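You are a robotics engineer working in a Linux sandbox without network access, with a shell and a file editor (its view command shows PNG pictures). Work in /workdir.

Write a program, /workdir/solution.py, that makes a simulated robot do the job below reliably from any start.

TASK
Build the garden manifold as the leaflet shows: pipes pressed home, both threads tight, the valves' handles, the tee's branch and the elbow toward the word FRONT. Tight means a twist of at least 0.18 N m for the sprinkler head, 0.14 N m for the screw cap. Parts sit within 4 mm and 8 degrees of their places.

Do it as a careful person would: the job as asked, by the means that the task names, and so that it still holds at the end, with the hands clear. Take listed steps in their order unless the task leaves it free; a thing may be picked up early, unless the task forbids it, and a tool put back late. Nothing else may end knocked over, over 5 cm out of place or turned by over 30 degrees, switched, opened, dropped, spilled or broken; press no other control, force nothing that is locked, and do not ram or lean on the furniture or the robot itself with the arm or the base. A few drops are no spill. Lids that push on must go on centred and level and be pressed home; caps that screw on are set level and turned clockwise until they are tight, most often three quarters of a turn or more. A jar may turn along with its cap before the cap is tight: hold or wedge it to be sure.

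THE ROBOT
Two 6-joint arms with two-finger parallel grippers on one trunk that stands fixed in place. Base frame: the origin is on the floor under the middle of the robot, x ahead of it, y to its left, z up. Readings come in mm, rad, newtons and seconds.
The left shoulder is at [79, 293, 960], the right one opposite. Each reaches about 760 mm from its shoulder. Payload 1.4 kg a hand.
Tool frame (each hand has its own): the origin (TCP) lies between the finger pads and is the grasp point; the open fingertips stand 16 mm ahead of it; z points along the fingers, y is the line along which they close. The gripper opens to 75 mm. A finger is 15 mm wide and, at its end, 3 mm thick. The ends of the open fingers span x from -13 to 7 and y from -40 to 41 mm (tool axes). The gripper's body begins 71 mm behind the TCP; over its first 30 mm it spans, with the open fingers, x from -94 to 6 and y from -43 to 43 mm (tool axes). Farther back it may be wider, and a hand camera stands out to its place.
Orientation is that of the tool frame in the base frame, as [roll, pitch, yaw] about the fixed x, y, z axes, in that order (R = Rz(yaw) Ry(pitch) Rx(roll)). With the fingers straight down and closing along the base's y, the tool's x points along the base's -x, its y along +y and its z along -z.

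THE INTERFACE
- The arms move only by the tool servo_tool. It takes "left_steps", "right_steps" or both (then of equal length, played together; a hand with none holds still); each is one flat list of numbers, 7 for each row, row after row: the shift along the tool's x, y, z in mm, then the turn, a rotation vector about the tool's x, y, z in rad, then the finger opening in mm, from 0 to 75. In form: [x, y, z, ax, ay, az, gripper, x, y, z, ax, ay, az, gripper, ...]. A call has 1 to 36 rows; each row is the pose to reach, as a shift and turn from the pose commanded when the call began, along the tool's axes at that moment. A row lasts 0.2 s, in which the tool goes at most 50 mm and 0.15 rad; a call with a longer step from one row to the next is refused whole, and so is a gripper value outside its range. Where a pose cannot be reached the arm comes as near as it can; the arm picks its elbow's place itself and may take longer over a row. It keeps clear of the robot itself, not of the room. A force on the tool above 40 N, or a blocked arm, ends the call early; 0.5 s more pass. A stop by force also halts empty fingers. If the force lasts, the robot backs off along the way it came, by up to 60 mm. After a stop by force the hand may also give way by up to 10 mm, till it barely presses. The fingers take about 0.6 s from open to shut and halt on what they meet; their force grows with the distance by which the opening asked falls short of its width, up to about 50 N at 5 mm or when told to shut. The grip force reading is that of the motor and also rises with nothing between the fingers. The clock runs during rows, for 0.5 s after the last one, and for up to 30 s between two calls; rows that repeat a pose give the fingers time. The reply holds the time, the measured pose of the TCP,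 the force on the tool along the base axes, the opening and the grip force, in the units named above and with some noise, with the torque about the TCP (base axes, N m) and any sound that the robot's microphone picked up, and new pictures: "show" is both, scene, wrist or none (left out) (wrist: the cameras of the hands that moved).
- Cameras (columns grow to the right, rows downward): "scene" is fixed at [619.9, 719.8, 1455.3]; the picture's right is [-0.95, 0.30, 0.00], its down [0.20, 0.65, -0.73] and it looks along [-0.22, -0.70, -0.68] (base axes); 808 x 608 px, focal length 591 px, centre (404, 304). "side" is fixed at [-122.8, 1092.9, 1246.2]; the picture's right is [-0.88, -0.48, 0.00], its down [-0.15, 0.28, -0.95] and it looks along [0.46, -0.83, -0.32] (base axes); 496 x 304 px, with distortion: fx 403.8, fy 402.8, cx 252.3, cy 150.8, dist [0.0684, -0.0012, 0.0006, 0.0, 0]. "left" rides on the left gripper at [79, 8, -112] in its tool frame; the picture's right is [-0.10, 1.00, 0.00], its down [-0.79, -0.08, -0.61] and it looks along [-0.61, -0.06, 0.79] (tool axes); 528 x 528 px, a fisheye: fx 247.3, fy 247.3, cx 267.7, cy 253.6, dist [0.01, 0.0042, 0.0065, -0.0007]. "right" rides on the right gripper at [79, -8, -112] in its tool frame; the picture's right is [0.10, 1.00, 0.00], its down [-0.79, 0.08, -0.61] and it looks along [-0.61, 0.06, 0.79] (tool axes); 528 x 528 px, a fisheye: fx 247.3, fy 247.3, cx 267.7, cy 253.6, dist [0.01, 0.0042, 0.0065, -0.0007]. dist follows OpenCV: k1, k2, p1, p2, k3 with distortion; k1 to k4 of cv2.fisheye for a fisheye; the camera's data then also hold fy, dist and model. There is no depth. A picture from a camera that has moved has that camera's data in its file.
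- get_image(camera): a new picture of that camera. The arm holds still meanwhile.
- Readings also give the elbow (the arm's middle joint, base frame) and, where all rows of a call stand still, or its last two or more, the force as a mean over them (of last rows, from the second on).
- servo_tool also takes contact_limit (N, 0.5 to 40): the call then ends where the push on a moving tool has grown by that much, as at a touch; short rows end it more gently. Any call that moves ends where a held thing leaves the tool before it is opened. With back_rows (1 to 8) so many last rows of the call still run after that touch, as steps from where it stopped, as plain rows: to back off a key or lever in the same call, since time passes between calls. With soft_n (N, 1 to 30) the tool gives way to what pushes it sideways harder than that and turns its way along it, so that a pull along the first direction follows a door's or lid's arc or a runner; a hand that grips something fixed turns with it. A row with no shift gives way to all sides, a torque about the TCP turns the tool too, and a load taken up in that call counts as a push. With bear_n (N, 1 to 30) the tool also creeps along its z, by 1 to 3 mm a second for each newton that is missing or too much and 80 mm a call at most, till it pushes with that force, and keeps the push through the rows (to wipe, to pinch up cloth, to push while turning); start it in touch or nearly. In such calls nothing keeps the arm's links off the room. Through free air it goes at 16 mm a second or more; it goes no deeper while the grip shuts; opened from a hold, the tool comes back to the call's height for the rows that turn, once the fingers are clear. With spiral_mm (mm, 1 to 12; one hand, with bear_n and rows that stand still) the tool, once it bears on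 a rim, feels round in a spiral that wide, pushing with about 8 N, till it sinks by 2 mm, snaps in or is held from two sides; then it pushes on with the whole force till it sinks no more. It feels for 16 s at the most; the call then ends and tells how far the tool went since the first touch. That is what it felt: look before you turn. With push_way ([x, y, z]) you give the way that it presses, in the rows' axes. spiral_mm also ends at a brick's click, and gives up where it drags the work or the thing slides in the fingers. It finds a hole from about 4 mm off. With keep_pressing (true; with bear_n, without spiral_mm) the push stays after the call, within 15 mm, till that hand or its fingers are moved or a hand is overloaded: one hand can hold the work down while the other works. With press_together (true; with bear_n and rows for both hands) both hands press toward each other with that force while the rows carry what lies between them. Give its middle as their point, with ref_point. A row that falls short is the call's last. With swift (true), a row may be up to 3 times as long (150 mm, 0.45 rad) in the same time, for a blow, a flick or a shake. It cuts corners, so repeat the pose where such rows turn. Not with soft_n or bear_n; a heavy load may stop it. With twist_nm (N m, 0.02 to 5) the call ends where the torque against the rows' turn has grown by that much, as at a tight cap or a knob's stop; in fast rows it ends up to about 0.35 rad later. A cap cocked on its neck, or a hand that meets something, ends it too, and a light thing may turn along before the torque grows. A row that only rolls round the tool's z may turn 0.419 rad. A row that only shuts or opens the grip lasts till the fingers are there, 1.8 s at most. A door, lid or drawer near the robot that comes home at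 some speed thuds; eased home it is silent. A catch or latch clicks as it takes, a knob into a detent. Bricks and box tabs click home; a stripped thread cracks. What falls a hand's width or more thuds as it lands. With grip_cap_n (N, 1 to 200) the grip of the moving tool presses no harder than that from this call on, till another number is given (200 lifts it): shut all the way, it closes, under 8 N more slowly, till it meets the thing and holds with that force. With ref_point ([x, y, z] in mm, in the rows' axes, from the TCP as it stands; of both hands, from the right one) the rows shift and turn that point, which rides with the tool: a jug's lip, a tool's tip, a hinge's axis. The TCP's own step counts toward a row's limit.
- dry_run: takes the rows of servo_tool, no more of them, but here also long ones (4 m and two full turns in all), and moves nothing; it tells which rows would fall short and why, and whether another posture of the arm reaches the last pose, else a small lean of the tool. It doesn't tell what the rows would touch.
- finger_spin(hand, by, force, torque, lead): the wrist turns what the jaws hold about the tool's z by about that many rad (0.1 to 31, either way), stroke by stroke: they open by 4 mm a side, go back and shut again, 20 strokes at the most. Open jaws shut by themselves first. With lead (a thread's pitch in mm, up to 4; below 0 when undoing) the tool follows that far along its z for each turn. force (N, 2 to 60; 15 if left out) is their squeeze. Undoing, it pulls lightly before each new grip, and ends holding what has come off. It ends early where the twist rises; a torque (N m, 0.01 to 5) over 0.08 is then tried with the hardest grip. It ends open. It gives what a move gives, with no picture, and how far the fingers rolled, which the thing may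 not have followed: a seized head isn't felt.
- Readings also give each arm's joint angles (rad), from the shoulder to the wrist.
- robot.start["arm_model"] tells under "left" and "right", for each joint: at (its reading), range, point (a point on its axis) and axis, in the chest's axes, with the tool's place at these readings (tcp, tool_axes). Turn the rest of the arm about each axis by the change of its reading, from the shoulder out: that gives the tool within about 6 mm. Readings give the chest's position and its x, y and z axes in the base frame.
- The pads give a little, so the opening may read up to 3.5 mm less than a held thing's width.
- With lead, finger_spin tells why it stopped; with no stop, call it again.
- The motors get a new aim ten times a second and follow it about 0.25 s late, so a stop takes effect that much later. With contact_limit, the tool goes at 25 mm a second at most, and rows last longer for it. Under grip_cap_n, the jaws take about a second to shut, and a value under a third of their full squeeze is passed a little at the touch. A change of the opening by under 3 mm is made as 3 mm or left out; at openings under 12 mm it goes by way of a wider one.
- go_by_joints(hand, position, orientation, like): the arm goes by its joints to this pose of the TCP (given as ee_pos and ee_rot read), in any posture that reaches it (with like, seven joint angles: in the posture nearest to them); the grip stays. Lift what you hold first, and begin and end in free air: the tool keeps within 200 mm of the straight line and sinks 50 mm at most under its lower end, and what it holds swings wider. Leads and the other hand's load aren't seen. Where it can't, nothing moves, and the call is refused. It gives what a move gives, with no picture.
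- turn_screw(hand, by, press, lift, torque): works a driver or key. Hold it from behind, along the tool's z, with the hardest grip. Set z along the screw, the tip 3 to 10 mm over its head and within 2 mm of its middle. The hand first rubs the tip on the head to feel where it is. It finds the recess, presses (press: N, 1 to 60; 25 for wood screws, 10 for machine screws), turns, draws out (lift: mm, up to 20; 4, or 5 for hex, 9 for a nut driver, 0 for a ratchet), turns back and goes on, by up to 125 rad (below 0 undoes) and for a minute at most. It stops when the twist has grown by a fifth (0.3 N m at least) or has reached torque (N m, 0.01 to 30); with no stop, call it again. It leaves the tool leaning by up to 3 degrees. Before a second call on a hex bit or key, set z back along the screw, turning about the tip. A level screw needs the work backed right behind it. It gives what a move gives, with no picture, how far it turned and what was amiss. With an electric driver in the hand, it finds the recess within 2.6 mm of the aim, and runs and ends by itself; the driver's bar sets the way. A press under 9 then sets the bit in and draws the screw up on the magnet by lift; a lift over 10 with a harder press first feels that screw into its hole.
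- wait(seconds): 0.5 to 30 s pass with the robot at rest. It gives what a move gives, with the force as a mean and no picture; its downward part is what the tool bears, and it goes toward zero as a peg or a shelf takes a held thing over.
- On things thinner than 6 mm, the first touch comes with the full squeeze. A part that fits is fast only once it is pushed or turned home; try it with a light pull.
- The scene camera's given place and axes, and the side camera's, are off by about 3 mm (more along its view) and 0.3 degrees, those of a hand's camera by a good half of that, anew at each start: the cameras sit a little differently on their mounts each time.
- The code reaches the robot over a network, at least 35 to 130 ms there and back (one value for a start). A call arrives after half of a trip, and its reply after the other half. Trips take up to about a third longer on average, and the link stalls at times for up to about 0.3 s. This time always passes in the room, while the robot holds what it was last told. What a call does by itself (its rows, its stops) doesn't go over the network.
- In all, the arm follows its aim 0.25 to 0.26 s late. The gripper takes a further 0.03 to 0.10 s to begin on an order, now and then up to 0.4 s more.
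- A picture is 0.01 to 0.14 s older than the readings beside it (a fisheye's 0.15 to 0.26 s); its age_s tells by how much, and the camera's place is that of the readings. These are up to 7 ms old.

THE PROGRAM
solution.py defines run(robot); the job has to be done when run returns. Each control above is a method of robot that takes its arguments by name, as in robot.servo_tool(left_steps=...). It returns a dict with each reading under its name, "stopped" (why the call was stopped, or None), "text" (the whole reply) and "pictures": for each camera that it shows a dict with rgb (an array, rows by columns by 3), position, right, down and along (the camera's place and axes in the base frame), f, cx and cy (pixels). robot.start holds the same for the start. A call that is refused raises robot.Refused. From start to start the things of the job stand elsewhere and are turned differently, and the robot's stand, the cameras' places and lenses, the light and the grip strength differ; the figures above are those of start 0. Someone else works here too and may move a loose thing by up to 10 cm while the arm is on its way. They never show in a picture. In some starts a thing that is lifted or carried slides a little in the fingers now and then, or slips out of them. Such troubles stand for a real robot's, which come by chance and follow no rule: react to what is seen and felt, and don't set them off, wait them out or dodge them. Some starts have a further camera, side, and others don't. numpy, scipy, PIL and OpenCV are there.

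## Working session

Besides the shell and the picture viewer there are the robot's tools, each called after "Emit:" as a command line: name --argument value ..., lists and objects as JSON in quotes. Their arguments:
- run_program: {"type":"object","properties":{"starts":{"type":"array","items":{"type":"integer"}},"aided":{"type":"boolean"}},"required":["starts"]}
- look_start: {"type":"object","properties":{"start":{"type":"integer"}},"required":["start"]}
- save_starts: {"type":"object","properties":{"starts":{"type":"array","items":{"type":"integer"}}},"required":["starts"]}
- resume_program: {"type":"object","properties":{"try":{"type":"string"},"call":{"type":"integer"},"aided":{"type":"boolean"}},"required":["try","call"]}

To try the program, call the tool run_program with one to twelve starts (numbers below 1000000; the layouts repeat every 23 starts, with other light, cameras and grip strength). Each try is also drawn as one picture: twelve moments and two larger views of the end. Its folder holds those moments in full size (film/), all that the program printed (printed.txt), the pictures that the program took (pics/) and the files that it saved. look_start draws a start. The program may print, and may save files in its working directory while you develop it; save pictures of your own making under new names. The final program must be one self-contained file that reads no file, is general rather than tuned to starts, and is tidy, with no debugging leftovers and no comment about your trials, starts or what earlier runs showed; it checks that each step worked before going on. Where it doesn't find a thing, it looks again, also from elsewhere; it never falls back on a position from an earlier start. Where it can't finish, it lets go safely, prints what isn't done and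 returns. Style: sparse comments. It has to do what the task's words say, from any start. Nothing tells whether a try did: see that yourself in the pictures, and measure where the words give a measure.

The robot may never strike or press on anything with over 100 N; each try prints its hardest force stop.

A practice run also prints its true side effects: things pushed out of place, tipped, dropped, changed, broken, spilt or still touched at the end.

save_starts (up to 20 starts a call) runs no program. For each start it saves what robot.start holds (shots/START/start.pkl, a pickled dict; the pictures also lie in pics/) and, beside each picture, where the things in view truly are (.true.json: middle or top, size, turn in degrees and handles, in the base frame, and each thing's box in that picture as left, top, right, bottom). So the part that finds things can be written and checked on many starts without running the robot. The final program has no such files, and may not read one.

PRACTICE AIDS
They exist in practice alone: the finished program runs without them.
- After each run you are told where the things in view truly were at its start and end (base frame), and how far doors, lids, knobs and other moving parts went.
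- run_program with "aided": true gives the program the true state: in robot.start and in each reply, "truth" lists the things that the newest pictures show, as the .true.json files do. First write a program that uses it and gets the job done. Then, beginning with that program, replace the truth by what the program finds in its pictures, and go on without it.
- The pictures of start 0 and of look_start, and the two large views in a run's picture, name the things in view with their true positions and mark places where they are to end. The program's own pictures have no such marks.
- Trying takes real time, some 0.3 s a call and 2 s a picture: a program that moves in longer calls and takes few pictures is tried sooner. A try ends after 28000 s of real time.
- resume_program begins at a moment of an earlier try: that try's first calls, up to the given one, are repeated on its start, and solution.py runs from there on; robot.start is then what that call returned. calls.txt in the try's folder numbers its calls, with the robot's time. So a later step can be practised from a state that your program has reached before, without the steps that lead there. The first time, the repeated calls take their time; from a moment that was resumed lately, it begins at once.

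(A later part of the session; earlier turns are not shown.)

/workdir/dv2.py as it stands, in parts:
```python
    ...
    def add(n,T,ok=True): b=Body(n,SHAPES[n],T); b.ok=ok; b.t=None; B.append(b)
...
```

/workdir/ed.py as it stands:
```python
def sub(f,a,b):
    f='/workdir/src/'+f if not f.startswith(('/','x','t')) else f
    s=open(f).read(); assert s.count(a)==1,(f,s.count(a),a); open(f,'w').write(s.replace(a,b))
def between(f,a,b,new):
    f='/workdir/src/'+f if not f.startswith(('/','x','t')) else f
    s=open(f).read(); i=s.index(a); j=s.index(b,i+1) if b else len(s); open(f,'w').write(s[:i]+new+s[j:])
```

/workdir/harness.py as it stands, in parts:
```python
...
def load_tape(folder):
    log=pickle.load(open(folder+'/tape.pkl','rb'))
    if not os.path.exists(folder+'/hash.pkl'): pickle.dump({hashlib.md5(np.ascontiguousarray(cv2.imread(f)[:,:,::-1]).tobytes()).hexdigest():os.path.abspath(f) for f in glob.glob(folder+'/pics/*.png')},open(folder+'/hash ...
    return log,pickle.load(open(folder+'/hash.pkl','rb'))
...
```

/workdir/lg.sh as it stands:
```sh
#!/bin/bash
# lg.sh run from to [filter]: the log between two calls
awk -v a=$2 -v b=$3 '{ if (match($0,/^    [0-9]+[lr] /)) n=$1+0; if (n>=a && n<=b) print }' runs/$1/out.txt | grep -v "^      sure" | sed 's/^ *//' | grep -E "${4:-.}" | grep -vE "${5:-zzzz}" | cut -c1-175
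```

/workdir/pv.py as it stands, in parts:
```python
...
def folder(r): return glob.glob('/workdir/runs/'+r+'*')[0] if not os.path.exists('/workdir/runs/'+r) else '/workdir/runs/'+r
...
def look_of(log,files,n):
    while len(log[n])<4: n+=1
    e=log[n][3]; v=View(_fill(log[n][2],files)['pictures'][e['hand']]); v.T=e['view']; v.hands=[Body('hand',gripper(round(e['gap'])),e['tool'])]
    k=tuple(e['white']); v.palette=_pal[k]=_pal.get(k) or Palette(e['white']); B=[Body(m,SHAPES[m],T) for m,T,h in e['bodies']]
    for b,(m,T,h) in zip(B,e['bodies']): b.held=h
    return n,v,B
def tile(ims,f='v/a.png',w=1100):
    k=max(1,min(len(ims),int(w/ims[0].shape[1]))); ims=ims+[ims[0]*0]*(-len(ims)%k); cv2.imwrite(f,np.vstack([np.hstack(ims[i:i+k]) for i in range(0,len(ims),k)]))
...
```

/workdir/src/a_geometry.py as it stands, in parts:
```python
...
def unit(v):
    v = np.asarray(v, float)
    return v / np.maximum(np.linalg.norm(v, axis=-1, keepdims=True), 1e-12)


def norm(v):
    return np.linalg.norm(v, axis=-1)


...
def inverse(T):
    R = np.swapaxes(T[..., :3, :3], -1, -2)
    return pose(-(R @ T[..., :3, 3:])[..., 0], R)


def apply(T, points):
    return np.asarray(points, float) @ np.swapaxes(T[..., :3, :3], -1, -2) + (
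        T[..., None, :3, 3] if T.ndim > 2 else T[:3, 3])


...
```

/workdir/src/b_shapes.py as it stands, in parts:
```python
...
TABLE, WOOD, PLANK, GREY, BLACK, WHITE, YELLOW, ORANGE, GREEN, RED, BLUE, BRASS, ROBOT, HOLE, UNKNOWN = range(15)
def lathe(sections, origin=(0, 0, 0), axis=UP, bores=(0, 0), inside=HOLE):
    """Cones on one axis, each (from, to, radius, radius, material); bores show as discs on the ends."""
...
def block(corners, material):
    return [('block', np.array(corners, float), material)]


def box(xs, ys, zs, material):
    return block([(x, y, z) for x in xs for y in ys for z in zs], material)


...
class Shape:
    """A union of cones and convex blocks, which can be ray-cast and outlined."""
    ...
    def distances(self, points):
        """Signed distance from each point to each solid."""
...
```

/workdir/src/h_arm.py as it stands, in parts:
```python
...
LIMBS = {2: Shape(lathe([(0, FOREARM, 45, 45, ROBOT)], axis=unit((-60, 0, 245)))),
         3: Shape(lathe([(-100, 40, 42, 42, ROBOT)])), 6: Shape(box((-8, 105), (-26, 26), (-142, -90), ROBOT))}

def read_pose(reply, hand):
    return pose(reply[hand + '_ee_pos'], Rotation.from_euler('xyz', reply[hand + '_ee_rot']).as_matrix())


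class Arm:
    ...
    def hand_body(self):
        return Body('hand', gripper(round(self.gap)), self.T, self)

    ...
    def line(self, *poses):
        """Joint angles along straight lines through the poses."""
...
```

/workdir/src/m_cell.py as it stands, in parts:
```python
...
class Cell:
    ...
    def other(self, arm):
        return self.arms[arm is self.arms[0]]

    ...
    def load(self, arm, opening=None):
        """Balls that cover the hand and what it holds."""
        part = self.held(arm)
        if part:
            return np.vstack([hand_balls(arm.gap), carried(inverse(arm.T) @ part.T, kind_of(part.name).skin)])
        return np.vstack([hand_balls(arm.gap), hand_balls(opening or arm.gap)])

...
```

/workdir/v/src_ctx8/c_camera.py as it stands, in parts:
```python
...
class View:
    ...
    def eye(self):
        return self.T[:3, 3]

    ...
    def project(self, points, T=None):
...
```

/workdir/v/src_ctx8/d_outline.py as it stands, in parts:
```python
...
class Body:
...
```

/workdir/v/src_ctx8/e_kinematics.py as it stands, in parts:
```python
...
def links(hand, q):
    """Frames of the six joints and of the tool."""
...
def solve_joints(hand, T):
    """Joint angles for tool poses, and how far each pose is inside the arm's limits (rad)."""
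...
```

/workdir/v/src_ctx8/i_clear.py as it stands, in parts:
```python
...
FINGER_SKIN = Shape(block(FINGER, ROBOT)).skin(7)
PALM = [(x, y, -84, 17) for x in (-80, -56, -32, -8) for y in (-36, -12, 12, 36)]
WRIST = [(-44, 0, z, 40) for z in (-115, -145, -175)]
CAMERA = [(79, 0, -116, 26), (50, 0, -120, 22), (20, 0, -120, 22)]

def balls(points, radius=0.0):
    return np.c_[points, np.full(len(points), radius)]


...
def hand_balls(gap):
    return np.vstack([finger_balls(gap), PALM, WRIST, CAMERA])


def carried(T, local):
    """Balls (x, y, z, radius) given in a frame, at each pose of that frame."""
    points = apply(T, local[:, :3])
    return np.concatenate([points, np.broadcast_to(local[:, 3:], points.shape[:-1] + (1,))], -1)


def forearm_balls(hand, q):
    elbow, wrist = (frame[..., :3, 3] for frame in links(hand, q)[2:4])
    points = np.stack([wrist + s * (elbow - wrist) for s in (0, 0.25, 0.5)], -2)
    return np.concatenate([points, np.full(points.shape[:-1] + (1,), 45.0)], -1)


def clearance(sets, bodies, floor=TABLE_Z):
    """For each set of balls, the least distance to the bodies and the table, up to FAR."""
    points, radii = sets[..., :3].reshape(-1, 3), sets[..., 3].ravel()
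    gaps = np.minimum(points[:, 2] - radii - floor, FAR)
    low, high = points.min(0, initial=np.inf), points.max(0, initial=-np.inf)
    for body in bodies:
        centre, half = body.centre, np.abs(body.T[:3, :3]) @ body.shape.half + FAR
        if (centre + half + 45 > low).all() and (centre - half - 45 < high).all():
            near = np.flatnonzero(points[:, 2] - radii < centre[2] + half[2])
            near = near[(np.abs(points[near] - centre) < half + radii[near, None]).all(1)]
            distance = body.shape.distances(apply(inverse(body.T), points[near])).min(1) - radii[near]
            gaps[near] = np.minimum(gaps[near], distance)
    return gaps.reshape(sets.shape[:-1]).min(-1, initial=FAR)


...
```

```bash
cd /workdir && python - <<'E'
import pickle,numpy as np,glob,collections,re
np.set_printoptions(precision=2,suppress=True,linewidth=170)
log=pickle.load(open('runs/028_start74/tape.pkl','rb'))
for n in (1039,1040,1041,1045):
    name,args,r=log[n][:3]
    st=np.array(args.get('right_steps',args.get('left_steps'))).reshape(-1,7)
    print(n,len(st),st[-1],np.array(r['right_ee_pos']),r['right_joint angles'],r['right_elbow'],r['left_elbow'],r['left_ee_pos'])
print(list(log[1040][2].keys())); print(log[1040][2]['text'][560:1300])
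C=collections.defaultdict(list)
for f in sorted(glob.glob('runs/028*/tape.pkl')):
    log=pickle.load(open(f,'rb'))
    for n,e in log.items():
        if n and isinstance(e[2],dict):
            for l in e[2]['text'].split('\n'):
                if not l.startswith(('left_','right_','clock','chest','truth','[','{',' ')) and 'joints allow' not in l: C[re.sub(r'-?[0-9.]+','#',l)[:260]].append(f[14:16]+':%d'%n)
for k,v in C.items(): print(len(v),k,v[:14])
E
```

```text
1039 7 [ 1.49  1.1   8.21  0.01 -0.    0.01  0.  ] [412.8 -45.9 969.9] [0.777, 0.492, 0.0, 1.288, 1.283, 1.723, -1.909] [162.9, -198.0, 1192.9] [224.0, 258.8, 1178.0] [441.5, 50.8, 1054.4]
1040 9 [-7.27 -0.46 24.44 -0.02 -0.   -0.01  0.  ] [412.3 -44.1 960.9] [0.782, 0.494, 0.0, 1.323, 1.246, 1.724, -1.908] [163.0, -198.1, 1192.0] [224.0, 258.8, 1178.0] [441.5, 50.7, 1054.5]
1041 5 [-7.27  6.42 13.99 -0.04 -0.04  0.    0.  ] [412.3 -44.1 960.8] [0.782, 0.494, 0.0, 1.323, 1.246, 1.724, -1.908] [163.0, -198.1, 1192.0] [224.0, 258.8, 1178.0] [441.5, 50.7, 1054.5]
1045 3 [ 16.04 -10.46 -39.77   0.09   0.07   0.01   0.  ] [421.1 -42.3 986.5] [0.778, 0.468, 0.0, 1.278, 1.253, 1.749, -1.909] [158.9, -202.0, 1196.1] [224.0, 258.8, 1178.0] [441.5, 50.4, 1054.7]
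['stopped', 'text', 'clock', 'left_ee_pos', 'left_ee_rot', 'left_wrist_force', 'left_wrist_torque', 'left_finger_gap', 'left_grasp_force', 'left_joint angles', 'left_elbow', 'right_ee_pos', 'right_ee_rot', 'right_wrist_force', 'right_wrist_torque', 'right_finger_gap', 'right_grasp_force', 'right_joint angles', 'right_elbow', 'right hand out of reach, approached as far as the arm can', "right joints allow a turn about the tool's z of", 'chest position', 'chest axes', 'truth', 'pictures']
24, -1.908]
right_elbow: [163.0, -198.1, 1192.0]
right hand out of reach, approached as far as the arm can: row 6 (row 6: the arm would meet the other arm; short by 5.0 mm and 0.0 rad)
right joints allow a turn about the tool's z of: [0.0, 0.0]
chest position: [-0.0, 0.1, 960.1]
chest axes: [[1.0, 0.0, 0.0], [0.0, 1.0, 0.0], [0.0, 0.0, 1.0]]
37 heard: snap ['69:241', '69:272', '69:303', '69:360', '72:227', '72:251', '72:299', '72:329', '74:213', '74:247', '74:465', '74:494', '74:934', '74:963']
3 right hand out of reach, approached as far as the arm can: row # (row #: the arm would meet the other arm; short by # mm and # rad) ['74:1040', '74:1041', '74:1042']
1 heard: thud, thud ['74:1046']
634 stops so far: # ['77:408', '77:409', '77:410', '77:411', '77:412', '77:413', '77:414', '77:415', '77:416', '77:417', '77:418', '77:419', '77:420', '77:421']
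1 stopped in row # (right hand): the arm was blocked; the commanded pose is now the measured one ['77:408']
40 left hand out of reach, approached as far as the arm can: row # (row #: the arm would meet the other arm; short by # mm and # rad) ['80:273', '80:275', '80:278', '80:279', '80:281', '80:282', '80:283', '80:289', '80:290', '80:292', '80:295', '80:298', '80:305', '80:306']
1 right hand out of reach, approached as far as the arm can: row # (row #: the arm would meet the robot's body; short by # mm and # rad) ['80:396']
240 stops so far: #, the hardest at # N ['80:682', '80:683', '80:684', '80:685', '80:686', '80:687', '80:688', '80:689', '80:690', '80:691', '80:692', '80:693', '80:694', '80:695']
1 stopped in row # (right hand): the force on the tool passed its limit at # N (the readings are from after the stop); the commanded pose is now the measured one ['80:682']
1 heard: thud ['80:900']
1 stopped in row # (left hand): the held thing left the tool; the commanded pose is now the measured one ['80:900']
2 the left forearm leant on something, up to # N ['89:962', '89:963']
```

```bash
cd /workdir && ./lg.sh 028_start89 958 975 . "pinch|close_in" | head -32; python - <<'E'
import pickle,numpy as np
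log=pickle.load(open('runs/028_start89/tape.pkl','rb'))
for n in (961,962,963):
    r=log[n][2]; print(n,[l for l in r['text'].split('\n') if 'leant' in l],r['left_ee_pos'],r['left_joint angles'],r['left_elbow'],[k for k in r if 'lean' in k])
log=pickle.load(open('runs/028_start80/tape.pkl','rb'))
for n in (273,396):
    r=log[n][2]; print(n,[l for l in r['text'].split('\n') if 'out of' in l],r['left_ee_pos'],r['left_joint angles'],r['right_ee_pos'],r['right_joint angles'])
E
cat src/e_kinematics.py
```

```text
958l let_go<leave g36.9 F(0 1 0) Tz0.00 miss(-0.2 0.0 -22.3) lean0.4
959l _go2<let_go g36.9 F(2 -2 1) Tz0.00 miss(-0.3 -0.0 -22.6) lean0.4 s66 T(1.0 84.7 0.3) t0 y-120.0 |66 T(1.2 -0.1 1.4) t0 y-90.0
960r second_look<leave g74.8 F(-0 -0 0) Tz-0.03 miss(-0.2 -0.1 -22.8) lean0.6 s61 T(0.5 84.9 0.5) t0 y-120.0 |74 T(0.8 0.0 1.4) t0 y-90.0
fitted stub pipe True sure 46 miss (-0.2 0.0 -23.0) askew 0.0  T(0.5 84.8 0.7) t0 y-120.0 |  T(0.8 0.0 1.4) t0 y-90.0
>install #960 t=2165 == stub pipe
>grab #960 t=2165 stub pipe L at(368 293 740) axis(0.7 -0.7 -0.0) tilt33 reach339 grip(-7 0 44) cost1.1 play16
>reach_for #960 t=2165 
961r travel<park g74.8 F(-0 0 -1) Tz-0.02
962l travel<reach_for g36.9 F(-1 -0 2) Tz0.01 s45 T(122.6 -171.0 172.1) t3 y-123.0
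963l _go2<reach_for g36.9 F(-1 0 1) Tz0.04 s51 T(128.7 -168.9 172.1) t0 y168.0
969l _go2<take g20.9 F(-0 0 -1) Tz-0.02
970l watch<take g20.9 F(0 -0 -1) Tz-0.03 hand(7.7 0.1 10.2) s68 T(132.1 -173.4 147.0) t0 y167.0
>enter #970 t=2190 
!!TROUBLE enter 970 no clear way for the left arm
>recover #970 t=2190 
>enter #970 t=2190 
!!TROUBLE enter 970 no clear way for the left arm
>recover #970 t=2190 
>put_away #970 t=2190 
>set_down #970 t=2190 stub pipe L at(387 171 731) axis(-0.0 -1.0 0.0) tilt14 reach368 grip(-8 -0 41) cost0.3 play16
971l travel<set_down g20.9 F(-2 1 2) Tz0.03
972l watch<set_down g20.9 F(-2 1 1) Tz0.04 hand(7.8 -0.0 10.2) s69 T(132.9 -39.9 152.9) t0 y167.0
973l _go2<set_down g20.9 F(1 -0 0) Tz0.01 hand(7.7 0.0 10.3) s68 T(132.8 -40.7 178.1) t0 y167.0
974l touch<set_down g20.9 F(-2 -1 3) Tz0.06
975l let_go<set_down g36.9 F(-0 -1 0) Tz0.03
961 [] [496.2, 19.0, 965.6] [0.569, 0.602, 0.0, 1.162, 0.785, 1.567, 0.021] [203.0, 208.9, 1178.1] []
962 ['the left forearm leant on something, up to 9 N'] [401.9, 231.7, 780.8] [0.471, 0.768, 0.0, 1.742, 0.716, 2.117, -0.213] [241.0, 208.0, 1150.1] ['the left forearm leant on something, up to 9 N']
963 ['the left forearm leant on something, up to 10 N'] [388.6, 266.7, 746.8] [0.396, 0.852, 0.0, 1.787, 0.653, 2.121, -0.255] [262.0, 214.9, 1134.0] ['the left forearm leant on something, up to 10 N']
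273 ['left hand out of reach, approached as far as the arm can: row 6 (row 6: the arm would meet the other arm; short by 5.0 mm and 0.0 rad)'] [566.4, 81.8, 878.6] [0.7, 1.192, 0.0, 0.785, 1.096, 2.501, -1.67] [536.1, -132.3, 930.3] [0.035, 0.686, 0.0, 1.492, 0.415, 0.264, -0.988]
396 ["right hand out of reach, approached as far as the arm can: row 18 (row 18: the arm would meet the robot's body; short by 5.0 mm and 0.017 rad)"] [265.4, 450.1, 1034.3] [-0.592, -0.038, 0.0, 1.63, 1.407, 1.489, -0.576] [322.7, -5.0, 878.5] [1.089, 0.22, 0.0, 2.225, 0.054, 2.358, 0.773]


# ---------------------------------------------------------------- the arms' geometry

SIDES = {'left': 1.0, 'right': -1.0}
JOINT_LOW = np.array([-2.5, -1.536, 0.30, -1.536, -1.536, -2.059])
JOINT_HIGH = np.array([2.5, 2.059, 3.054, 1.536, 1.536, 2.059])
UPPER_ARM, FOREARM, FOREARM_BEND = 264.0, np.hypot(245, 60), np.arctan2(60, 245)
JOINT_AXES = (2, 1, 1, 1, 0, 2)
FINGERS_DOWN = turn(1, np.pi)
WRIST_TO_TOOL = pose([-44, 0, -166.3]) @ FINGERS_DOWN


def shoulder(hand):
    return np.array([60.0, 300 * SIDES[hand], 960.0])


def links(hand, q):
    """Frames of the six joints and of the tool."""
    q = np.asarray(q, float) + [0, 0, 0, -np.pi, 0, 0]
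    steps = (shoulder(hand), (20, 0, 0), (0, 0, UPPER_ARM), (-60, 0, 245), (0, 0, -74), (0, 0, 0))
    frames = [np.eye(4)]
    for k in range(6):
        frames.append(frames[-1] @ pose(steps[k]) @ turn(JOINT_AXES[k], q[..., k]))
    return frames[1:] + [frames[-1] @ WRIST_TO_TOOL]


def solve_joints(hand, T):
    """Joint angles for tool poses, and how far each pose is inside the arm's limits (rad)."""
    wrist = T @ inverse(WRIST_TO_TOOL)
    x, y, z = np.moveaxis(wrist[..., :3, 3] - shoulder(hand), -1, 0)
    bearing = np.arctan2(y, x)
    M = turn(2, -bearing) @ wrist
    pitch = np.arctan2(M[..., 0, 2], M[..., 2, 2])
    r, z = np.hypot(x, y) - 20 + 74 * np.sin(pitch), z + 74 * np.cos(pitch)
    cos = (r * r + z * z - UPPER_ARM ** 2 - FOREARM ** 2) / (2 * UPPER_ARM * FOREARM)
    bend = np.arccos(np.clip(cos, -1, 1))
    lean = np.arctan2(r, z) - np.arctan2(FOREARM * np.sin(bend), UPPER_ARM + FOREARM * np.cos(bend))
    q = np.stack([bearing, lean, bend + FOREARM_BEND, pitch + np.pi - lean - bend - FOREARM_BEND,
                  np.arcsin(np.clip(-M[..., 1, 2], -1, 1)), np.arctan2(M[..., 1, 0], M[..., 1, 1])], -1)
    margin = np.minimum(q - JOINT_LOW, JOINT_HIGH - q).min(-1)
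    return q, np.minimum(margin, np.where(cos < 1, bend - 0.2, 0.8 - cos))


def jacobian(hand, q):
    """Shift of the TCP and turn of the tool for each joint's turn."""
    frames = links(hand, q)
    axes = np.array([frame[:3, k] for frame, k in zip(frames, JOINT_AXES)])
    return np.c_[np.cross(axes, frames[6][:3, 3] - np.array(frames)[:6, :3, 3]), axes].T


def leaning(heading, tilt):
    """Tool pointing down, its fingers raised by tilt toward the heading."""
    return turn(2, heading) @ turn(1, -np.asarray(tilt)) @ FINGERS_DOWN
```

```bash
cd /workdir && cat > t29.py <<'E'
from pv import *
def circles(im,v,B,z,col=(0,0,255)):
    for x,y,zz,r in B:
        c=np.array([x,y,zz]); d=unit(c-v.eye); a=unit(np.cross(d,[.3,.5,.8])); b=np.cross(d,a); t=np.linspace(0,6.283,40)[:,None]
        cv2.polylines(im,[((v.project(c+r*(np.cos(t)*a+np.sin(t)*b))+.5)*z-.5).round().astype('int32')],True,col,1)
def model(hand,q,T): return np.vstack([carried(T,np.array(WRIST+CAMERA)),forearm_balls(hand,q)])
def bright(v): return ((v.rgb[:,:,::-1]/255.)**.55*255).astype('uint8') if v.rgb.max()>2 else ((v.rgb[:,:,::-1])**.3*255).astype('uint8')
if __name__=='__main__':
  ims=[]; z=1.8; half=150
  for a in sys.argv[1:]:
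    r,n=a.split(':'); log,files=load_tape(folder(r)); n,v,B=look_of(log,files,int(n)); hand='left' if log[n][3]['hand']=='right' else 'right'; m=n-1
    while len(log[m])<4 or log[m][3]['hand']!=hand: m-=1
    T=log[m][3]['tool']; q=solve_joints(hand,T)[0]; im=cv2.resize(bright(v),None,fx=z,fy=z,interpolation=cv2.INTER_CUBIC); circles(im,v,model(hand,q,T),z)
    F=links(hand,q)
    for k in (3,4):
        for ax,col in zip(np.eye(3),((0,0,255),(0,255,0),(255,0,0))): cv2.line(im,*[tuple(p) for p in ((v.project(apply(F[k],np.array([[0,0,0],ax*50])))+.5)*z).round().astype(int).tolist()],col,1)
    cx,cy=np.clip(v.project(F[4][None,:3,3])[0]*z,half*z,(528-half)*z).astype(int); h=int(half*z); ims.append(im[cy-h:cy+h,cx-h:cx+h].copy()); print(a,hand,q.round(2),'eye in link3',apply(inverse(F[3]),v.eye).round())
  tile(ims)
E
python t29.py 028_start89:361 028_start89:1048 028_start77:980 028_start74:197
```

```text
028_start89:361 right [ 0.76  0.93  0.7   0.89 -0.12 -0.16] eye in link3 [  24.  203. -309.]
028_start89:1048 right [0.71 0.83 0.97 0.56 0.03 0.03] eye in link3 [  29.  240. -221.]
028_start77:980 left [-0.25  0.79  0.93  1.3  -0.78  1.76] eye in link3 [  27. -325. -174.]
028_start74:197 right [ 0.16  0.11  2.44 -0.41  0.14  0.11] eye in link3 [ -28.  255. -256.]
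```

View /workdir/v/a.png

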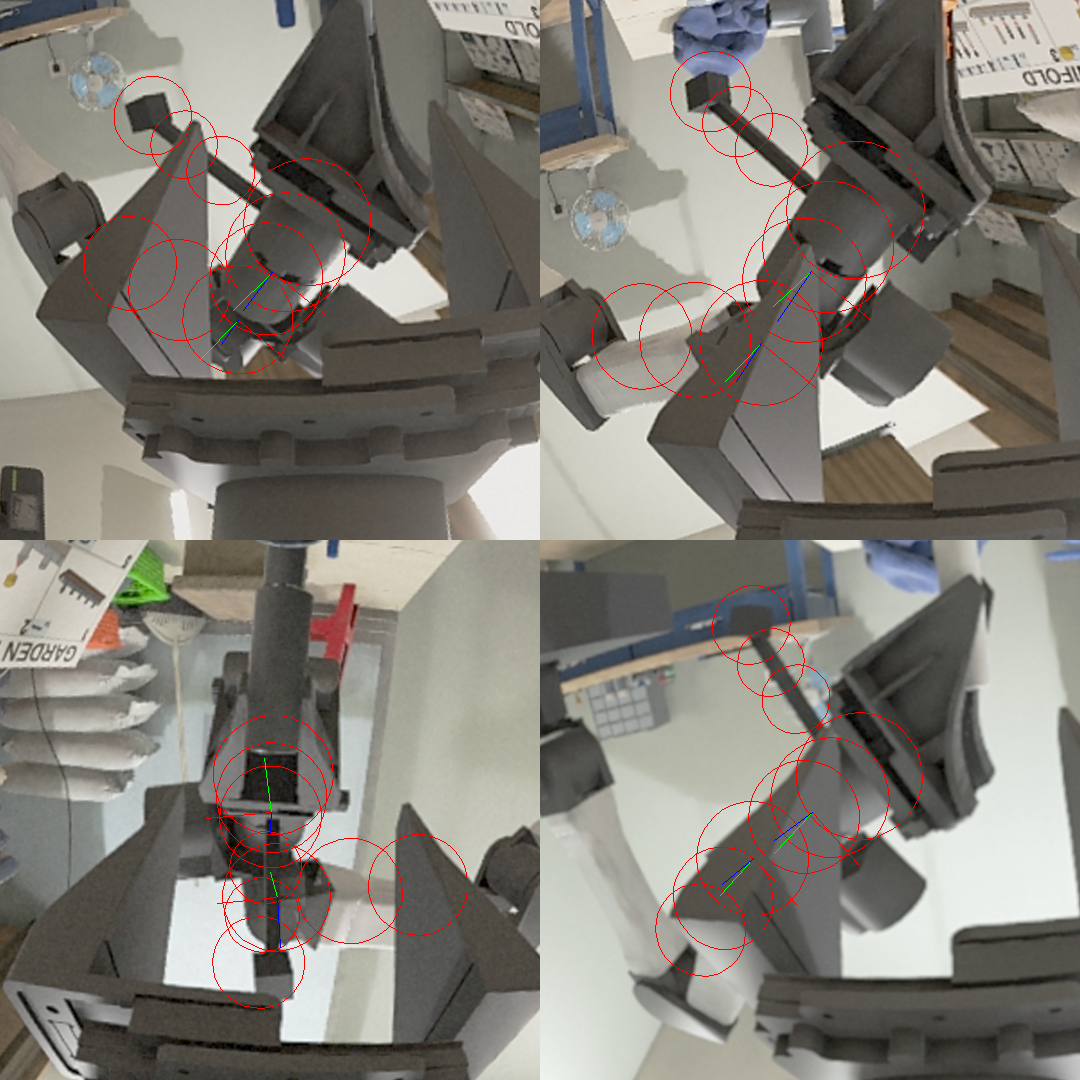

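```bash
cd /workdir && cat > t30.py <<'E'
from t29 import *
ims=[]; z=2.4
for a in sys.argv[1:]:
    r,n=a.split(':'); log,files=load_tape(folder(r)); n,v,B=look_of(log,files,int(n)); hand='left' if log[n][3]['hand']=='right' else 'right'; m=n-1
    while len(log[m])<4 or log[m][3]['hand']!=hand: m-=1
    T=log[m][3]['tool']; q=solve_joints(hand,T)[0]; F=links(hand,q)[3]; eye=apply(inverse(F),v.eye)
    X,Z=np.meshgrid(np.arange(-100,125,1/z),np.arange(70,-150,-1/z)); d=unit((eye-[60,0,-74])*[0,1,1]); up=np.cross([1,0,0],d); up*=np.sign(up[2])
    P=v.project(apply(F,X.reshape(-1,1)*[1,0,0]+(Z.reshape(-1,1)+74)*up+[0,0,-74])).reshape(X.shape+(2,)).astype('float32'); im=cv2.remap(bright(v),P[...,0],P[...,1],cv2.INTER_CUBIC)
    for x in range(-100,125,10):
        for zz in range(-74+140,-150,-10): cv2.circle(im,(int((x+100)*z),int((70-zz)*z)),2 if x%50==0 and zz==-74 else 1,(0,0,255) if x%50==0 or zz==-74 else (0,255,255),-1)
    cv2.putText(im,'%s eye%s'%(a,eye.round()),(3,14),0,.5,(0,0,255)); ims.append(im)
tile(ims)
E
python t30.py 028_start89:1048 028_start74:197 028_start89:35 028_start74:1011
```

```text
(no output)
```

View /workdir/v/a.png

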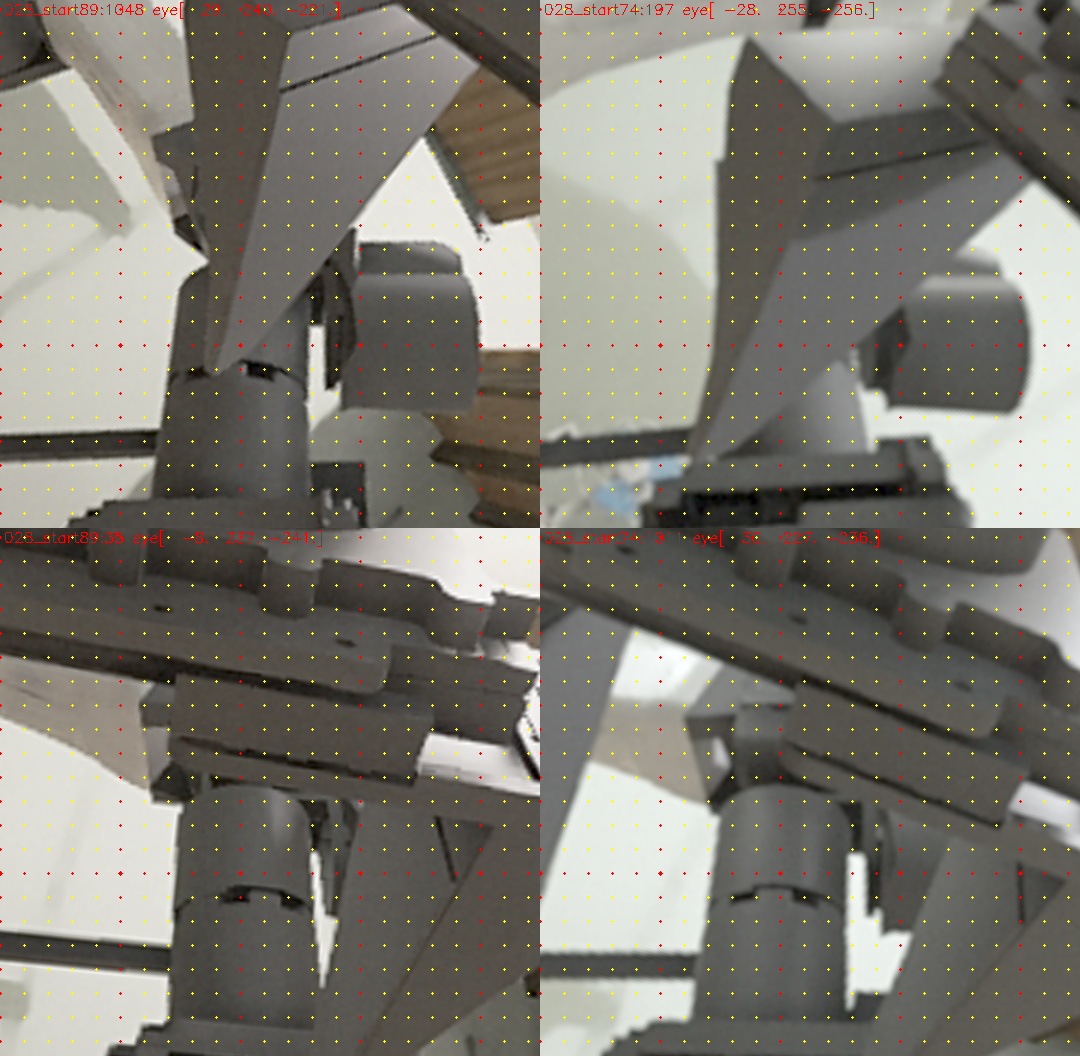

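```bash
cd /workdir && grep -n "FINGER\b\|gripper(\|hand_body\|FINGER_SKIN\|TIPS\|ROOTS\|LIMBS\|forearm_balls" src/*.py | cut -c1-170; cat src/k_find.py | sed -n 1,140p
```

```text
src/bb_parts.py:76:FINGER = np.array([(6.4, 0, 14.7), (-5.6, 0, 15.3), (-23.4, 0, -6.9), (-44.7, 0, -46.7), (15, 0, -68),
src/bb_parts.py:81:def gripper(gap):
src/bb_parts.py:82:    return Shape(sum((block((FINGER + [0, gap / 2, 0]) * [1, side, 1], ROBOT) for side in (-1, 1)),
src/g_world.py:61:        prior, hands = self.x.copy(), [other.hand_body() for other in self.arms.values()]
src/h_arm.py:10:LIMBS = {2: Shape(lathe([(0, FOREARM, 45, 45, ROBOT)], axis=unit((-60, 0, 245)))),
src/h_arm.py:78:    def hand_body(self):
src/h_arm.py:79:        return Body('hand', gripper(round(self.gap)), self.T, self)
src/h_arm.py:84:        return [Body('arm', shape, frames[k]) for k, shape in [*LIMBS.items(), (6, gripper(round(gap)))]]
src/i_clear.py:6:FINGER_SKIN = Shape(block(FINGER, ROBOT)).skin(7)
src/i_clear.py:17:    finger = FINGER_SKIN + [0, gap / 2, 0]
src/i_clear.py:31:def forearm_balls(hand, q):
src/l_paths.py:16:                      clearance(forearm_balls(arm.hand, q), obstacles))
src/n_routes.py:9:TIPS = np.array([(*corner, 0) for corner in FINGER[[0, 1, 2]]] + PALM + CAMERA)
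src/n_routes.py:10:ROOTS = finger_balls(0)[:, 2] < -25
src/n_routes.py:35:        lowest = (up[..., :3] @ TIPS[:, :3].T - TIPS[:, 3]).min(-1) + up[..., 3]
src/n_routes.py:66:            tips, roots = (clearance(fingers[:, chosen], obstacles).min() for chosen in (~ROOTS, ROOTS))


# ---------------------------------------------------------------- finding things

BACKDROP = (WOOD, PLANK, UNKNOWN)
WAYS = 16


class Clues:
    """A picture's edges at half size, by their direction and by the material within; known things are left blank."""

    def __init__(self, view, known):
        self.view, self.made = view, {}
        image = cv2.GaussianBlur(np.log(view.rgb + 25), (0, 0), 0.8)
        gx, gy = cv2.Sobel(image, cv2.CV_32F, 1, 0) / 8, cv2.Sobel(image, cv2.CV_32F, 0, 1) / 8
        xx, xy, yy = dot(gx, gx), dot(gx, gy), dot(gy, gy)
        self.angles = np.arange(WAYS) * 2 * np.pi / WAYS
        self.energy = xx + yy + 1e-9
        self.edges = [np.float32(np.maximum(np.cos(2 * a) * (xx - yy) + np.sin(2 * a) * 2 * xy, 0) / self.energy) ** 2
                      for a in self.angles[:WAYS // 2]]
        grid = np.stack(np.meshgrid(*(np.arange(0, n, 2.0) for n in view.size)), -1)
        material = cast(known + view.hands, view.eye, view.rays(grid.reshape(-1, 2)))[2].reshape(grid.shape[:2])
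        self.clear = view.inside(grid) & np.isin(material, BACKDROP)
        self.colours = view.palette.index(view.rgb)

    def suits(self, material):
        return self.view.palette.table[:, material][self.colours]

    def patches(self, materials):
        """Where the colours suit one of the materials and an edge is near."""
        suits = cv2.blur(np.max([self.suits(m) for m in materials], 0) ** 0.5, (5, 5))
        return (suits * cv2.dilate(self.energy / (self.energy + 0.04 ** 2), np.ones((21, 21))))[::2, ::2]

    def maps(self, material):
        if material not in self.made:
            suits = self.suits(material)
            within, beyond, maps = 0.08 + 0.92 * suits ** 0.4, 0.3 + 0.7 * (1 - 0.8 * suits) ** 0.5, []
            sharp = self.energy / (self.energy + (0.02 if material == WHITE else 0.04) ** 2)
            for k, angle in enumerate(self.angles):
                step = np.round(2.3 * np.array([np.sin(angle), np.cos(angle)])).astype(int)
                edges = (sharp * self.edges[k % len(self.edges)]
                         * np.roll(within, step, (0, 1)) * np.roll(beyond, -step, (0, 1)))
                maps.append(cv2.blur(cv2.dilate(edges, np.ones((5, 5))), (5, 5))[::2, ::2])
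            self.made[material] = (np.array(maps, np.float32) - 0.3) * self.clear
        return self.made[material]


class Templates:
    """A thing's outline from all sides, as points, normals, materials and length."""
    COUNT, POINTS = 240, 56

    def __init__(self, name):
        self.shape, self.made = SHAPES[name], {}
        self.materials = sorted(set(self.shape.material) - {HOLE, UNKNOWN})
        k = np.arange(self.COUNT) + 0.5
        self.sides = turn(2, 2.39996 * k) @ turn(1, np.arccos(1 - 2 * k / self.COUNT))
        self.view = View(dict(right=(1, 0, 0), down=(0, -1, 0), along=-UP, position=220 * UP, f=300, cx=150, cy=150,
                              rgb=np.zeros((300, 300, 3))))

    def make(self, side):
        if side not in self.made:
            body = Body('', self.shape, inverse(self.sides[side]) @ pose(-self.shape.centre))
            outline = Outline(self.view, [body], [body], 2.0)
            outline.keep(outline.inner < HOLE)
            run = np.cumsum(outline.length)
            k = np.searchsorted(run, (np.arange(self.POINTS) + 0.5) / self.POINTS * run[-1])
            self.made[side] = np.c_[outline.local[k], outline.normals[k] @ [[1, 0, 0], [0, -1, 0]] @ body.T[:3, :3],
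                                    np.searchsorted(self.materials, outline.inner[k]), np.full(len(k), run[-1])]
        return self.made[side]

    def scores(self, clues, poses, shifts):
        """How well each pose, moved by each of its shifts, matches the picture's edges."""
        view, maps = clues.view, np.stack([clues.maps(m) for m in self.materials])
        eyes = apply(inverse(poses), view.eye[None])[:, 0] - self.shape.centre
        rows = np.array([self.make(side) for side in (eyes @ self.sides[:, :3, 2].T).argmax(1)])
        points = apply(poses, rows[..., :3])
        pixels = view.project(points)
        slopes = np.stack([view.project(points + axis) - pixels for axis in np.eye(3)], -1)
        normals = (slopes @ (rows[..., 3:6] @ np.swapaxes(poses[:, :3, :3], 1, 2))[..., None])[..., 0]
        way = np.round(np.arctan2(normals[..., 1], normals[..., 0]) * WAYS / (2 * np.pi)).astype(int) % WAYS
        index = (rows[..., 6].astype(int) * WAYS + way)[..., None].astype(np.int32)
        for axis, size in ((1, maps.shape[2]), (0, maps.shape[3])):
            place = np.float32(slopes[:, :, axis] / 2) @ np.float32(np.swapaxes(shifts, 1, 2))
            index = index * size + np.clip(place + np.float32(pixels[..., axis, None] / 2 + 0.5), 0, size - 1).astype(np.int32)
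        return maps.ravel()[index].mean(1) * np.sqrt(rows[:, :1, 7])


templates_of = lru_cache(None)(Templates)


def top_height(points, known):
    """Height of the table or board under each point."""
    height = np.full(points.shape[:-1], TABLE_Z)
    for body in known:
        for (x0, x1), (y0, y1), (_, z) in SLABS.get(body.name, ()):
            x, y = np.moveaxis((points[..., :2] - body.T[:2, 3]) @ body.T[:2, :2], -1, 0)
            height[(x > x0) & (x < x1) & (y > y0) & (y < y1)] = TABLE_Z + z
    return height


def settled(body, known):
    """The body's pose with the small error in its height over what it rests on taken out."""
    points = apply(body.T, body.shape.skin(3))
    lift = (top_height(points, known) - points[:, 2]).max()
    return shifted(body.T, lift * (abs(lift) < 3.5) * UP)


STEP, TILE = 3.0, 42.0


def guesses(name, clues, known, area, count):
    """The best matching poses of a part that rests within the area (two corners), found tile by tile."""
    templates, shape, poses = templates_of(name), SHAPES[name], []
    for T in resting(name, sum(RESTS[name], [])):
        order = HOLDS[name][0] if abs(T[2, 2]) > 0.99 else 1
        turns = 1 if order == ROUND else int(np.pi / order * norm(apply(T, shape.points)[:, :2]).max() / STEP) + 1
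        poses += list(turn(2, np.arange(turns) * 2 * np.pi / order / turns) @ T)
    poses = np.array(poses)
    points, middles = apply(poses, shape.points), apply(poses, shape.centre[None])[:, 0, 2]
    levels = 8 * np.unique(np.round(middles / 8 + 0.5))[:, None, None] * UP
    feet = np.take_along_axis(points, np.argsort(points[..., 2] + np.arange(points.shape[1]) % 4 * 6, 1)[:, :24, None], 1)
    tile = np.stack(np.meshgrid(*[np.arange(-TILE / 2, TILE / 2, STEP)] * 2, 0), -1).reshape(-1, 3)
    span = int((TILE + 2 * shape.radius) / 3) + 3
    around = 1.5 * np.stack(np.meshgrid(*[np.arange(-span, span + 1)] * 2, 0, indexing='ij'), -1).reshape(-1, 3)
    under = np.int32(np.round((tile[:, None] + feet[:, None])[..., :2] / 1.5) + span) @ np.int32([2 * span + 1, 1])
    patches, found = [c.patches(templates.materials) for c in clues], []
    for x, y in product(*(np.arange(low + TILE / 2, high + TILE / 2, TILE) for low, high in zip(*area))):
        middle, seen, votes = np.array([x, y, TABLE_Z]), [], 0
        for c, patch in zip(clues, patches):
            pixels = c.view.project(middle + tile + levels) / 2
            clear = sample(np.float32(c.clear), pixels)
            if clear.max() > 0.5 and norm(c.view.eye - middle) < 380:
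                seen.append(c)
                votes = votes + clear * (sample(patch, pixels) - 0.25)
        if np.max(votes) > 0:
            lift = (top_height(middle + around, known)[under] - feet[:, None, :, 2]).max(-1) - TABLE_Z
            shifts = tile + lift[..., None] * UP
            scores = sum(templates.scores(c, shifted(poses, middle), shifts) for c in seen) / np.sqrt(len(seen))
            found += [(scores[k].max(), shifted(poses[k], middle + shifts[k, scores[k].argmax()]))
                      for k in np.argsort(-scores.max(1))[:40]]
```

```bash
cd /workdir && python - <<'E'
from ed import *
between('bb_parts.py',"FINGER = np.array(",None,'''# a finger, with its inner face at y = 0: the tapering end and the wide root, and the outline that its own camera sees
FINGER = [[(6.4, 0, 14.7), (-5.6, 0, 15.3), (5.2, 2.2, 16.1), (-5, 2.2, 16), (-52, 0, -34), (-52, 16, -36),
           (6, 25, -54), (-52, 25, -54)] + [(x, y, -66) for x in (-52, 6) for y in (0, 25)],
          [(-52, 0, -34), (-52, 16, -36), (-94, 0, -52), (-94, 25, -54), (-52, 25, -54)]
          + [(x, y, -66) for x in (-94, -52) for y in (0, 25)]]
FINGER_SEEN = [[(6.4, 0, 14.7), (-5.6, 0, 15.3), (-23.4, 0, -6.9), (-44.7, 0, -46.7), (15, 0, -68),
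                (5.2, 2.2, 16.1), (3.5, 25.2, -49.9), (15.1, 17, -65.7), (-46.5, 8.7, -50)]]


@lru_cache(None)
def gripper(gap, own=False):
    fingers = [block(np.add(piece, [0, gap / 2, 0]) * [1, side, 1], ROBOT)
               for piece in (FINGER_SEEN if own else FINGER) for side in (-1, 1)]
    body = box((-95, -8), (-50, 50), (-200, -62), ROBOT) if own else box((-95, 6), (-45, 45), (-100, -66), ROBOT)
    return Shape(sum(fingers, body + lathe([(-200, -100, 33, 33, ROBOT)], (-44, 0, 0))))
''')
sub('g_world.py',"[other.hand_body() for other in self.arms.values()]","[other.hand_body(other is arm) for other in self.arms.values()]")
sub('h_arm.py',"""    def hand_body(self):
        return Body('hand', gripper(round(self.gap)), self.T, self)""","""    def hand_body(self, own):
        return Body('hand', gripper(round(self.gap), own), self.T, self)""")
sub('h_arm.py',"""         3: Shape(lathe([(-100, 40, 42, 42, ROBOT)])), 6: Shape(box((-8, 105), (-26, 26), (-142, -90), ROBOT))}""",
"""         3: Shape(lathe([(-100, 40, 42, 42, ROBOT)]) + lathe([(0, 102, 36, 36, ROBOT)], (0, 0, -70), (1, 0, 0))),
         6: Shape(box((-8, 105), (-26, 26), (-142, -90), ROBOT))}""")
sub('i_clear.py',"FINGER_SKIN = Shape(block(FINGER, ROBOT)).skin(7)","""FINGER_SKIN = np.vstack([skin[(skin[:, 2] > low) & (skin[:, 2] <= high)] for spacing, low, high in ((6, -15, 20), (9, -62, -15))
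                         for skin in [Shape(sum((block(piece, ROBOT) for piece in FINGER), [])).skin(spacing)]])""")
sub('i_clear.py',"WRIST = [(-44, 0, z, 40) for z in (-115, -145, -175)]","WRIST = [(-44, 0, z, 36) for z in (-115, -145, -175)]")
between('i_clear.py',"def forearm_balls","def clearance",'''def forearm_balls(hand, q):
    return np.concatenate([carried(links(hand, q)[k], np.array(local)) for k, local in ((2, FOREARM_BALLS), (3, MOTOR))], -2)


''')
sub('i_clear.py',"CAMERA = [","""FOREARM_BALLS = [(-60 * s, 0, 245 * s, 45) for s in (0.5, 0.75, 1)]
MOTOR = [(25, 0, -45, 35), (58, 0, -70, 37), (84, 0, -70, 37)]
CAMERA = [""")
sub('n_routes.py',"TIPS = np.array([(*corner, 0) for corner in FINGER[[0, 1, 2]]] + PALM + CAMERA)","TIPS = np.vstack([balls([FINGER[0][0], FINGER[0][1], FINGER[1][2]]), PALM, CAMERA])")
E
sed -i 's/gripper(round(e\[.gap.\]))/gripper(round(e["gap"]),True)/' pv.py; grep -n "gripper(" *.py | grep -v solution | cut -c1-120
cat > t31.py <<'E'
from pv import *
print(len(FINGER_SKIN))
for r in sys.argv[1:]:
    log=pickle.load(open(folder(r)+'/tape.pkl','rb')); o=[]
    for n in sorted(log):
        R=log[n][2]
        if n==0 or not isinstance(R,dict): continue
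        hand='left' if 'left_steps' in log[n][1] else 'right'; oth='left' if hand=='right' else 'right'
        T,U=read_pose(R,hand),read_pose(R,oth)
        if norm(T[:3,3]-U[:3,3])>330: continue
        q,p=solve_joints(hand,T)[0],solve_joints(oth,U)[0]; F=links(oth,p)
        bulk=[Body('arm',s,F[k]) for k,s in [*LIMBS.items(),(6,gripper(round(R[oth+'_finger_gap'])))]]
        balls_=np.vstack([carried(T,hand_balls(R[hand+'_finger_gap'])),forearm_balls(hand,q)]); balls_[:,3]+=60
        g=[float(clearance(balls_,[b],-np.inf))+60 for b in bulk]; k=int(np.argmin(g))
        d=bulk[k].shape.distances(apply(inverse(bulk[k].T),balls_[:,:3])).min(1)-balls_[:,3]; j=d.argmin()
        flag=any('out of' in k for k in R)
        if flag or min(g)<45: o.append((n,round(min(g)),['fore','wrist','cam','hand'][k],j-len(balls_),flag))
    last=None
    for e in o:
        if last is None or e[4]!=last[4] or abs(e[1]-last[1])>5 or e[0]-last[0]>30: print(r[4:],*e); last=e
E
python t31.py 028_start69 028_start72 028_start74 028_start77 028_start80 028_start83 028_start89 2>&1 | awk '$3<38 || $6=="True" || NF<6' | head -70
```

```text
col1.py:8:        v=View(l['pic']); v.T=R[s,i][0]; items.append((s,v,B,Body('g',gripper(75),R[s,i][1]),W[l['hand']]))
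col1.py:13:    if v.i%2: items.append((v.s,v,v.B,Body('g',gripper(75),v.true),W[v.s,v.h]))
pv.py:8:    e=log[n][3]; v=View(_fill(log[n][2],files)['pictures'][e['hand']]); v.T=e['view']; v.hands=[Body('hand',grip
reg.py:13:        v=View(l['pic']); T0=v.T; G=Body('g',gripper(l['gap']),l['pose'])
t2.py:7:        l=L[s][i]; v=View(l['pic']); v.T=R[s,i][0]; v.hands=[Body('hand',gripper(75),R[s,i][1])]; v.palette=pal=
t6.py:6:        l=L[s][i]; v=View(l['pic']); v.hands=[Body('hand',gripper(75),l['pose'])]; v.palette=Palette(v); t=time.
t7.py:4:    l=L[s][i]; v=View(l['pic']); v.hands=[Body('hand',gripper(75),l['pose'])]; v.palette=Palette(v); y=SIDES[l['
187
start69 69 32 hand -188 False
start69 231 35 hand -16 False
start69 244 32 hand -16 False
start69 255 36 hand -375 False
start69 305 29 hand -127 False
start69 377 36 hand -16 False
start69 408 31 hand -16 False
start69 508 34 hand -13 False
start69 512 35 hand -13 False
start72 41 36 hand -17 False
start72 56 36 hand -17 False
start72 212 34 hand -375 False
start72 230 28 hand -16 False
start72 231 35 hand -375 False
start72 250 35 hand -24 False
start72 254 33 hand -24 False
start72 284 36 hand -375 False
start72 285 29 hand -16 False
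start72 286 36 hand -375 False
start72 287 21 hand -16 False
start72 288 35 hand -375 False
start72 289 19 hand -16 False
start72 294 26 hand -20 False
start72 296 35 hand -375 False
start72 297 26 hand -20 False
start72 303 37 hand -375 False
start72 321 31 hand -16 False
start72 332 27 hand -16 False
start74 34 27 hand -373 False
start74 35 17 hand -1 False
start74 36 27 hand -373 False
start74 37 21 hand -25 False
start74 38 28 hand -204 False
start74 39 21 hand -25 False
start74 48 29 hand -204 False
start74 320 34 hand -197 False
start74 379 36 hand -197 False
start74 380 28 hand -197 False
start74 405 35 hand -197 False
start74 421 37 hand -197 False
start74 435 37 hand -197 False
start74 452 37 hand -197 False
start74 513 34 hand -13 False
start74 528 34 hand -13 False
start74 546 34 hand -204 False
start74 554 24 hand -28 False
start74 556 32 hand -188 False
start74 557 24 hand -28 False
start74 559 31 hand -103 False
start74 580 24 hand -99 False
start74 602 31 hand -388 False
start74 605 21 hand -25 False
start74 609 14 hand -25 False
start74 611 28 hand -401 False
start74 612 14 hand -25 False
start74 614 29 hand -286 False
start74 653 36 hand -13 False
start74 655 36 hand -6 False
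start74 660 30 hand -9 False
start74 664 31 cam -188 False
start74 672 10 cam -127 False
start74 673 3 cam -24 False
start74 679 21 cam -24 False
start74 682 27 hand -180 False
start74 685 -3 cam -24 False
start74 690 20 cam -28 False
start74 696 -2 cam -24 False
start74 702 19 cam -28 False
start74 708 -3 cam -24 False
```

```bash
cd /workdir && sed -i 's/gripper(75)/gripper(75,True)/' t2.py; python t31.py 028_start74 028_start80 2>&1 | grep -B1 True | head -30; python - <<'E'
import pickle,numpy as np
log=pickle.load(open('runs/028_start80/tape.pkl','rb'))
print([n for n in log if n and any('out of' in k for k in log[n][2])])
E
./lg.sh 028_start80 268 276 | head -20
```

```text
start74 1036 5 hand -1 False
start74 1040 -1 hand -1 True
--
start80 271 -2 hand -1 False
start80 273 -4 hand -1 True
start80 274 -5 hand -1 False
start80 275 -5 hand -1 True
start80 276 2 hand -1 False
start80 278 0 hand -1 True
start80 280 0 hand -1 False
start80 281 1 hand -1 True
--
start80 287 -1 hand -1 False
start80 289 1 hand -1 True
start80 291 2 hand -1 False
start80 292 0 hand -1 True
start80 293 2 hand -1 False
start80 295 -2 hand -1 True
start80 296 -4 hand -1 False
start80 298 -2 hand -1 True
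--
start80 301 1 hand -1 False
start80 305 -3 hand -1 True
--
start80 309 -2 hand -1 False
start80 311 -3 hand -1 True
start80 312 -1 hand -1 False
start80 313 -2 hand -1 True
start80 315 3 hand -1 False
start80 320 -1 hand -1 True
[273, 275, 278, 279, 281, 282, 283, 289, 290, 292, 295, 298, 305, 306, 311, 313, 314, 320, 321, 325, 328, 329, 335, 336, 340, 349, 350, 351, 352, 357, 358, 367, 369, 370, 374, 381, 382, 383, 385, 389, 396]
268r travel<stand_by g74.6 F(-2 -0 0) Tz0.00 miss(-0.5 -2.5 22.0) lean0.3
standby 0.7s dist 346 angle 72
269l watch<review g20.8 F(0 -1 1) Tz0.01 miss(-0.1 -2.0 20.8) lean0.3 hand(-22.0 -0.0 26.1) s63 T(0.5 2.2 3.7) t180 y-145.0 |54 T(2.1 3.3 0.6) t0 y-89.0
270r second_look<watch g74.6 F(-1 0 0) Tz0.01 miss(-0.2 -2.0 21.9) lean0.2 hand(-21.3 -0.0 25.4) s65 T(0.6 2.4 2.7) t180 y-145.0 |69 T(2.0 3.4 0.7) t0 y-89.0
271l _go2<enter g20.8 F(0 -1 1) Tz-0.02 miss(0.5 -2.3 11.9) lean0.2 hand(-21.3 -0.0 25.3) s65 T(1.0 2.4 2.6) t180 y-145.0 |52 T(1.9 3.3 0.7) t0 y-89.0
272r second_look<enter g74.6 F(-1 1 -0) Tz-0.01 miss(0.8 -2.3 12.1) lean0.2 hand(-21.1 0.1 25.2) s64 T(0.8 2.4 1.5) t180 y-145.0 |69 T(1.8 3.3 0.7) t0 y-89.0
273l _go2<enter g20.8 F(-1 2 -0) Tz-0.02 miss(-1.3 -0.3 8.5) lean0.3
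274l _go2<enter g20.8 F(0 -1 -0) Tz0.02 miss(-0.1 -0.3 6.7) lean0.1
275l touch<enter g20.8 F(-0 -0 1) Tz-0.01 miss(-0.3 -0.3 6.3) lean0.1
276l _go2<enter g20.8 F(-0 -1 0) Tz0.01 miss(2.2 -0.2 17.1) lean0.3
```

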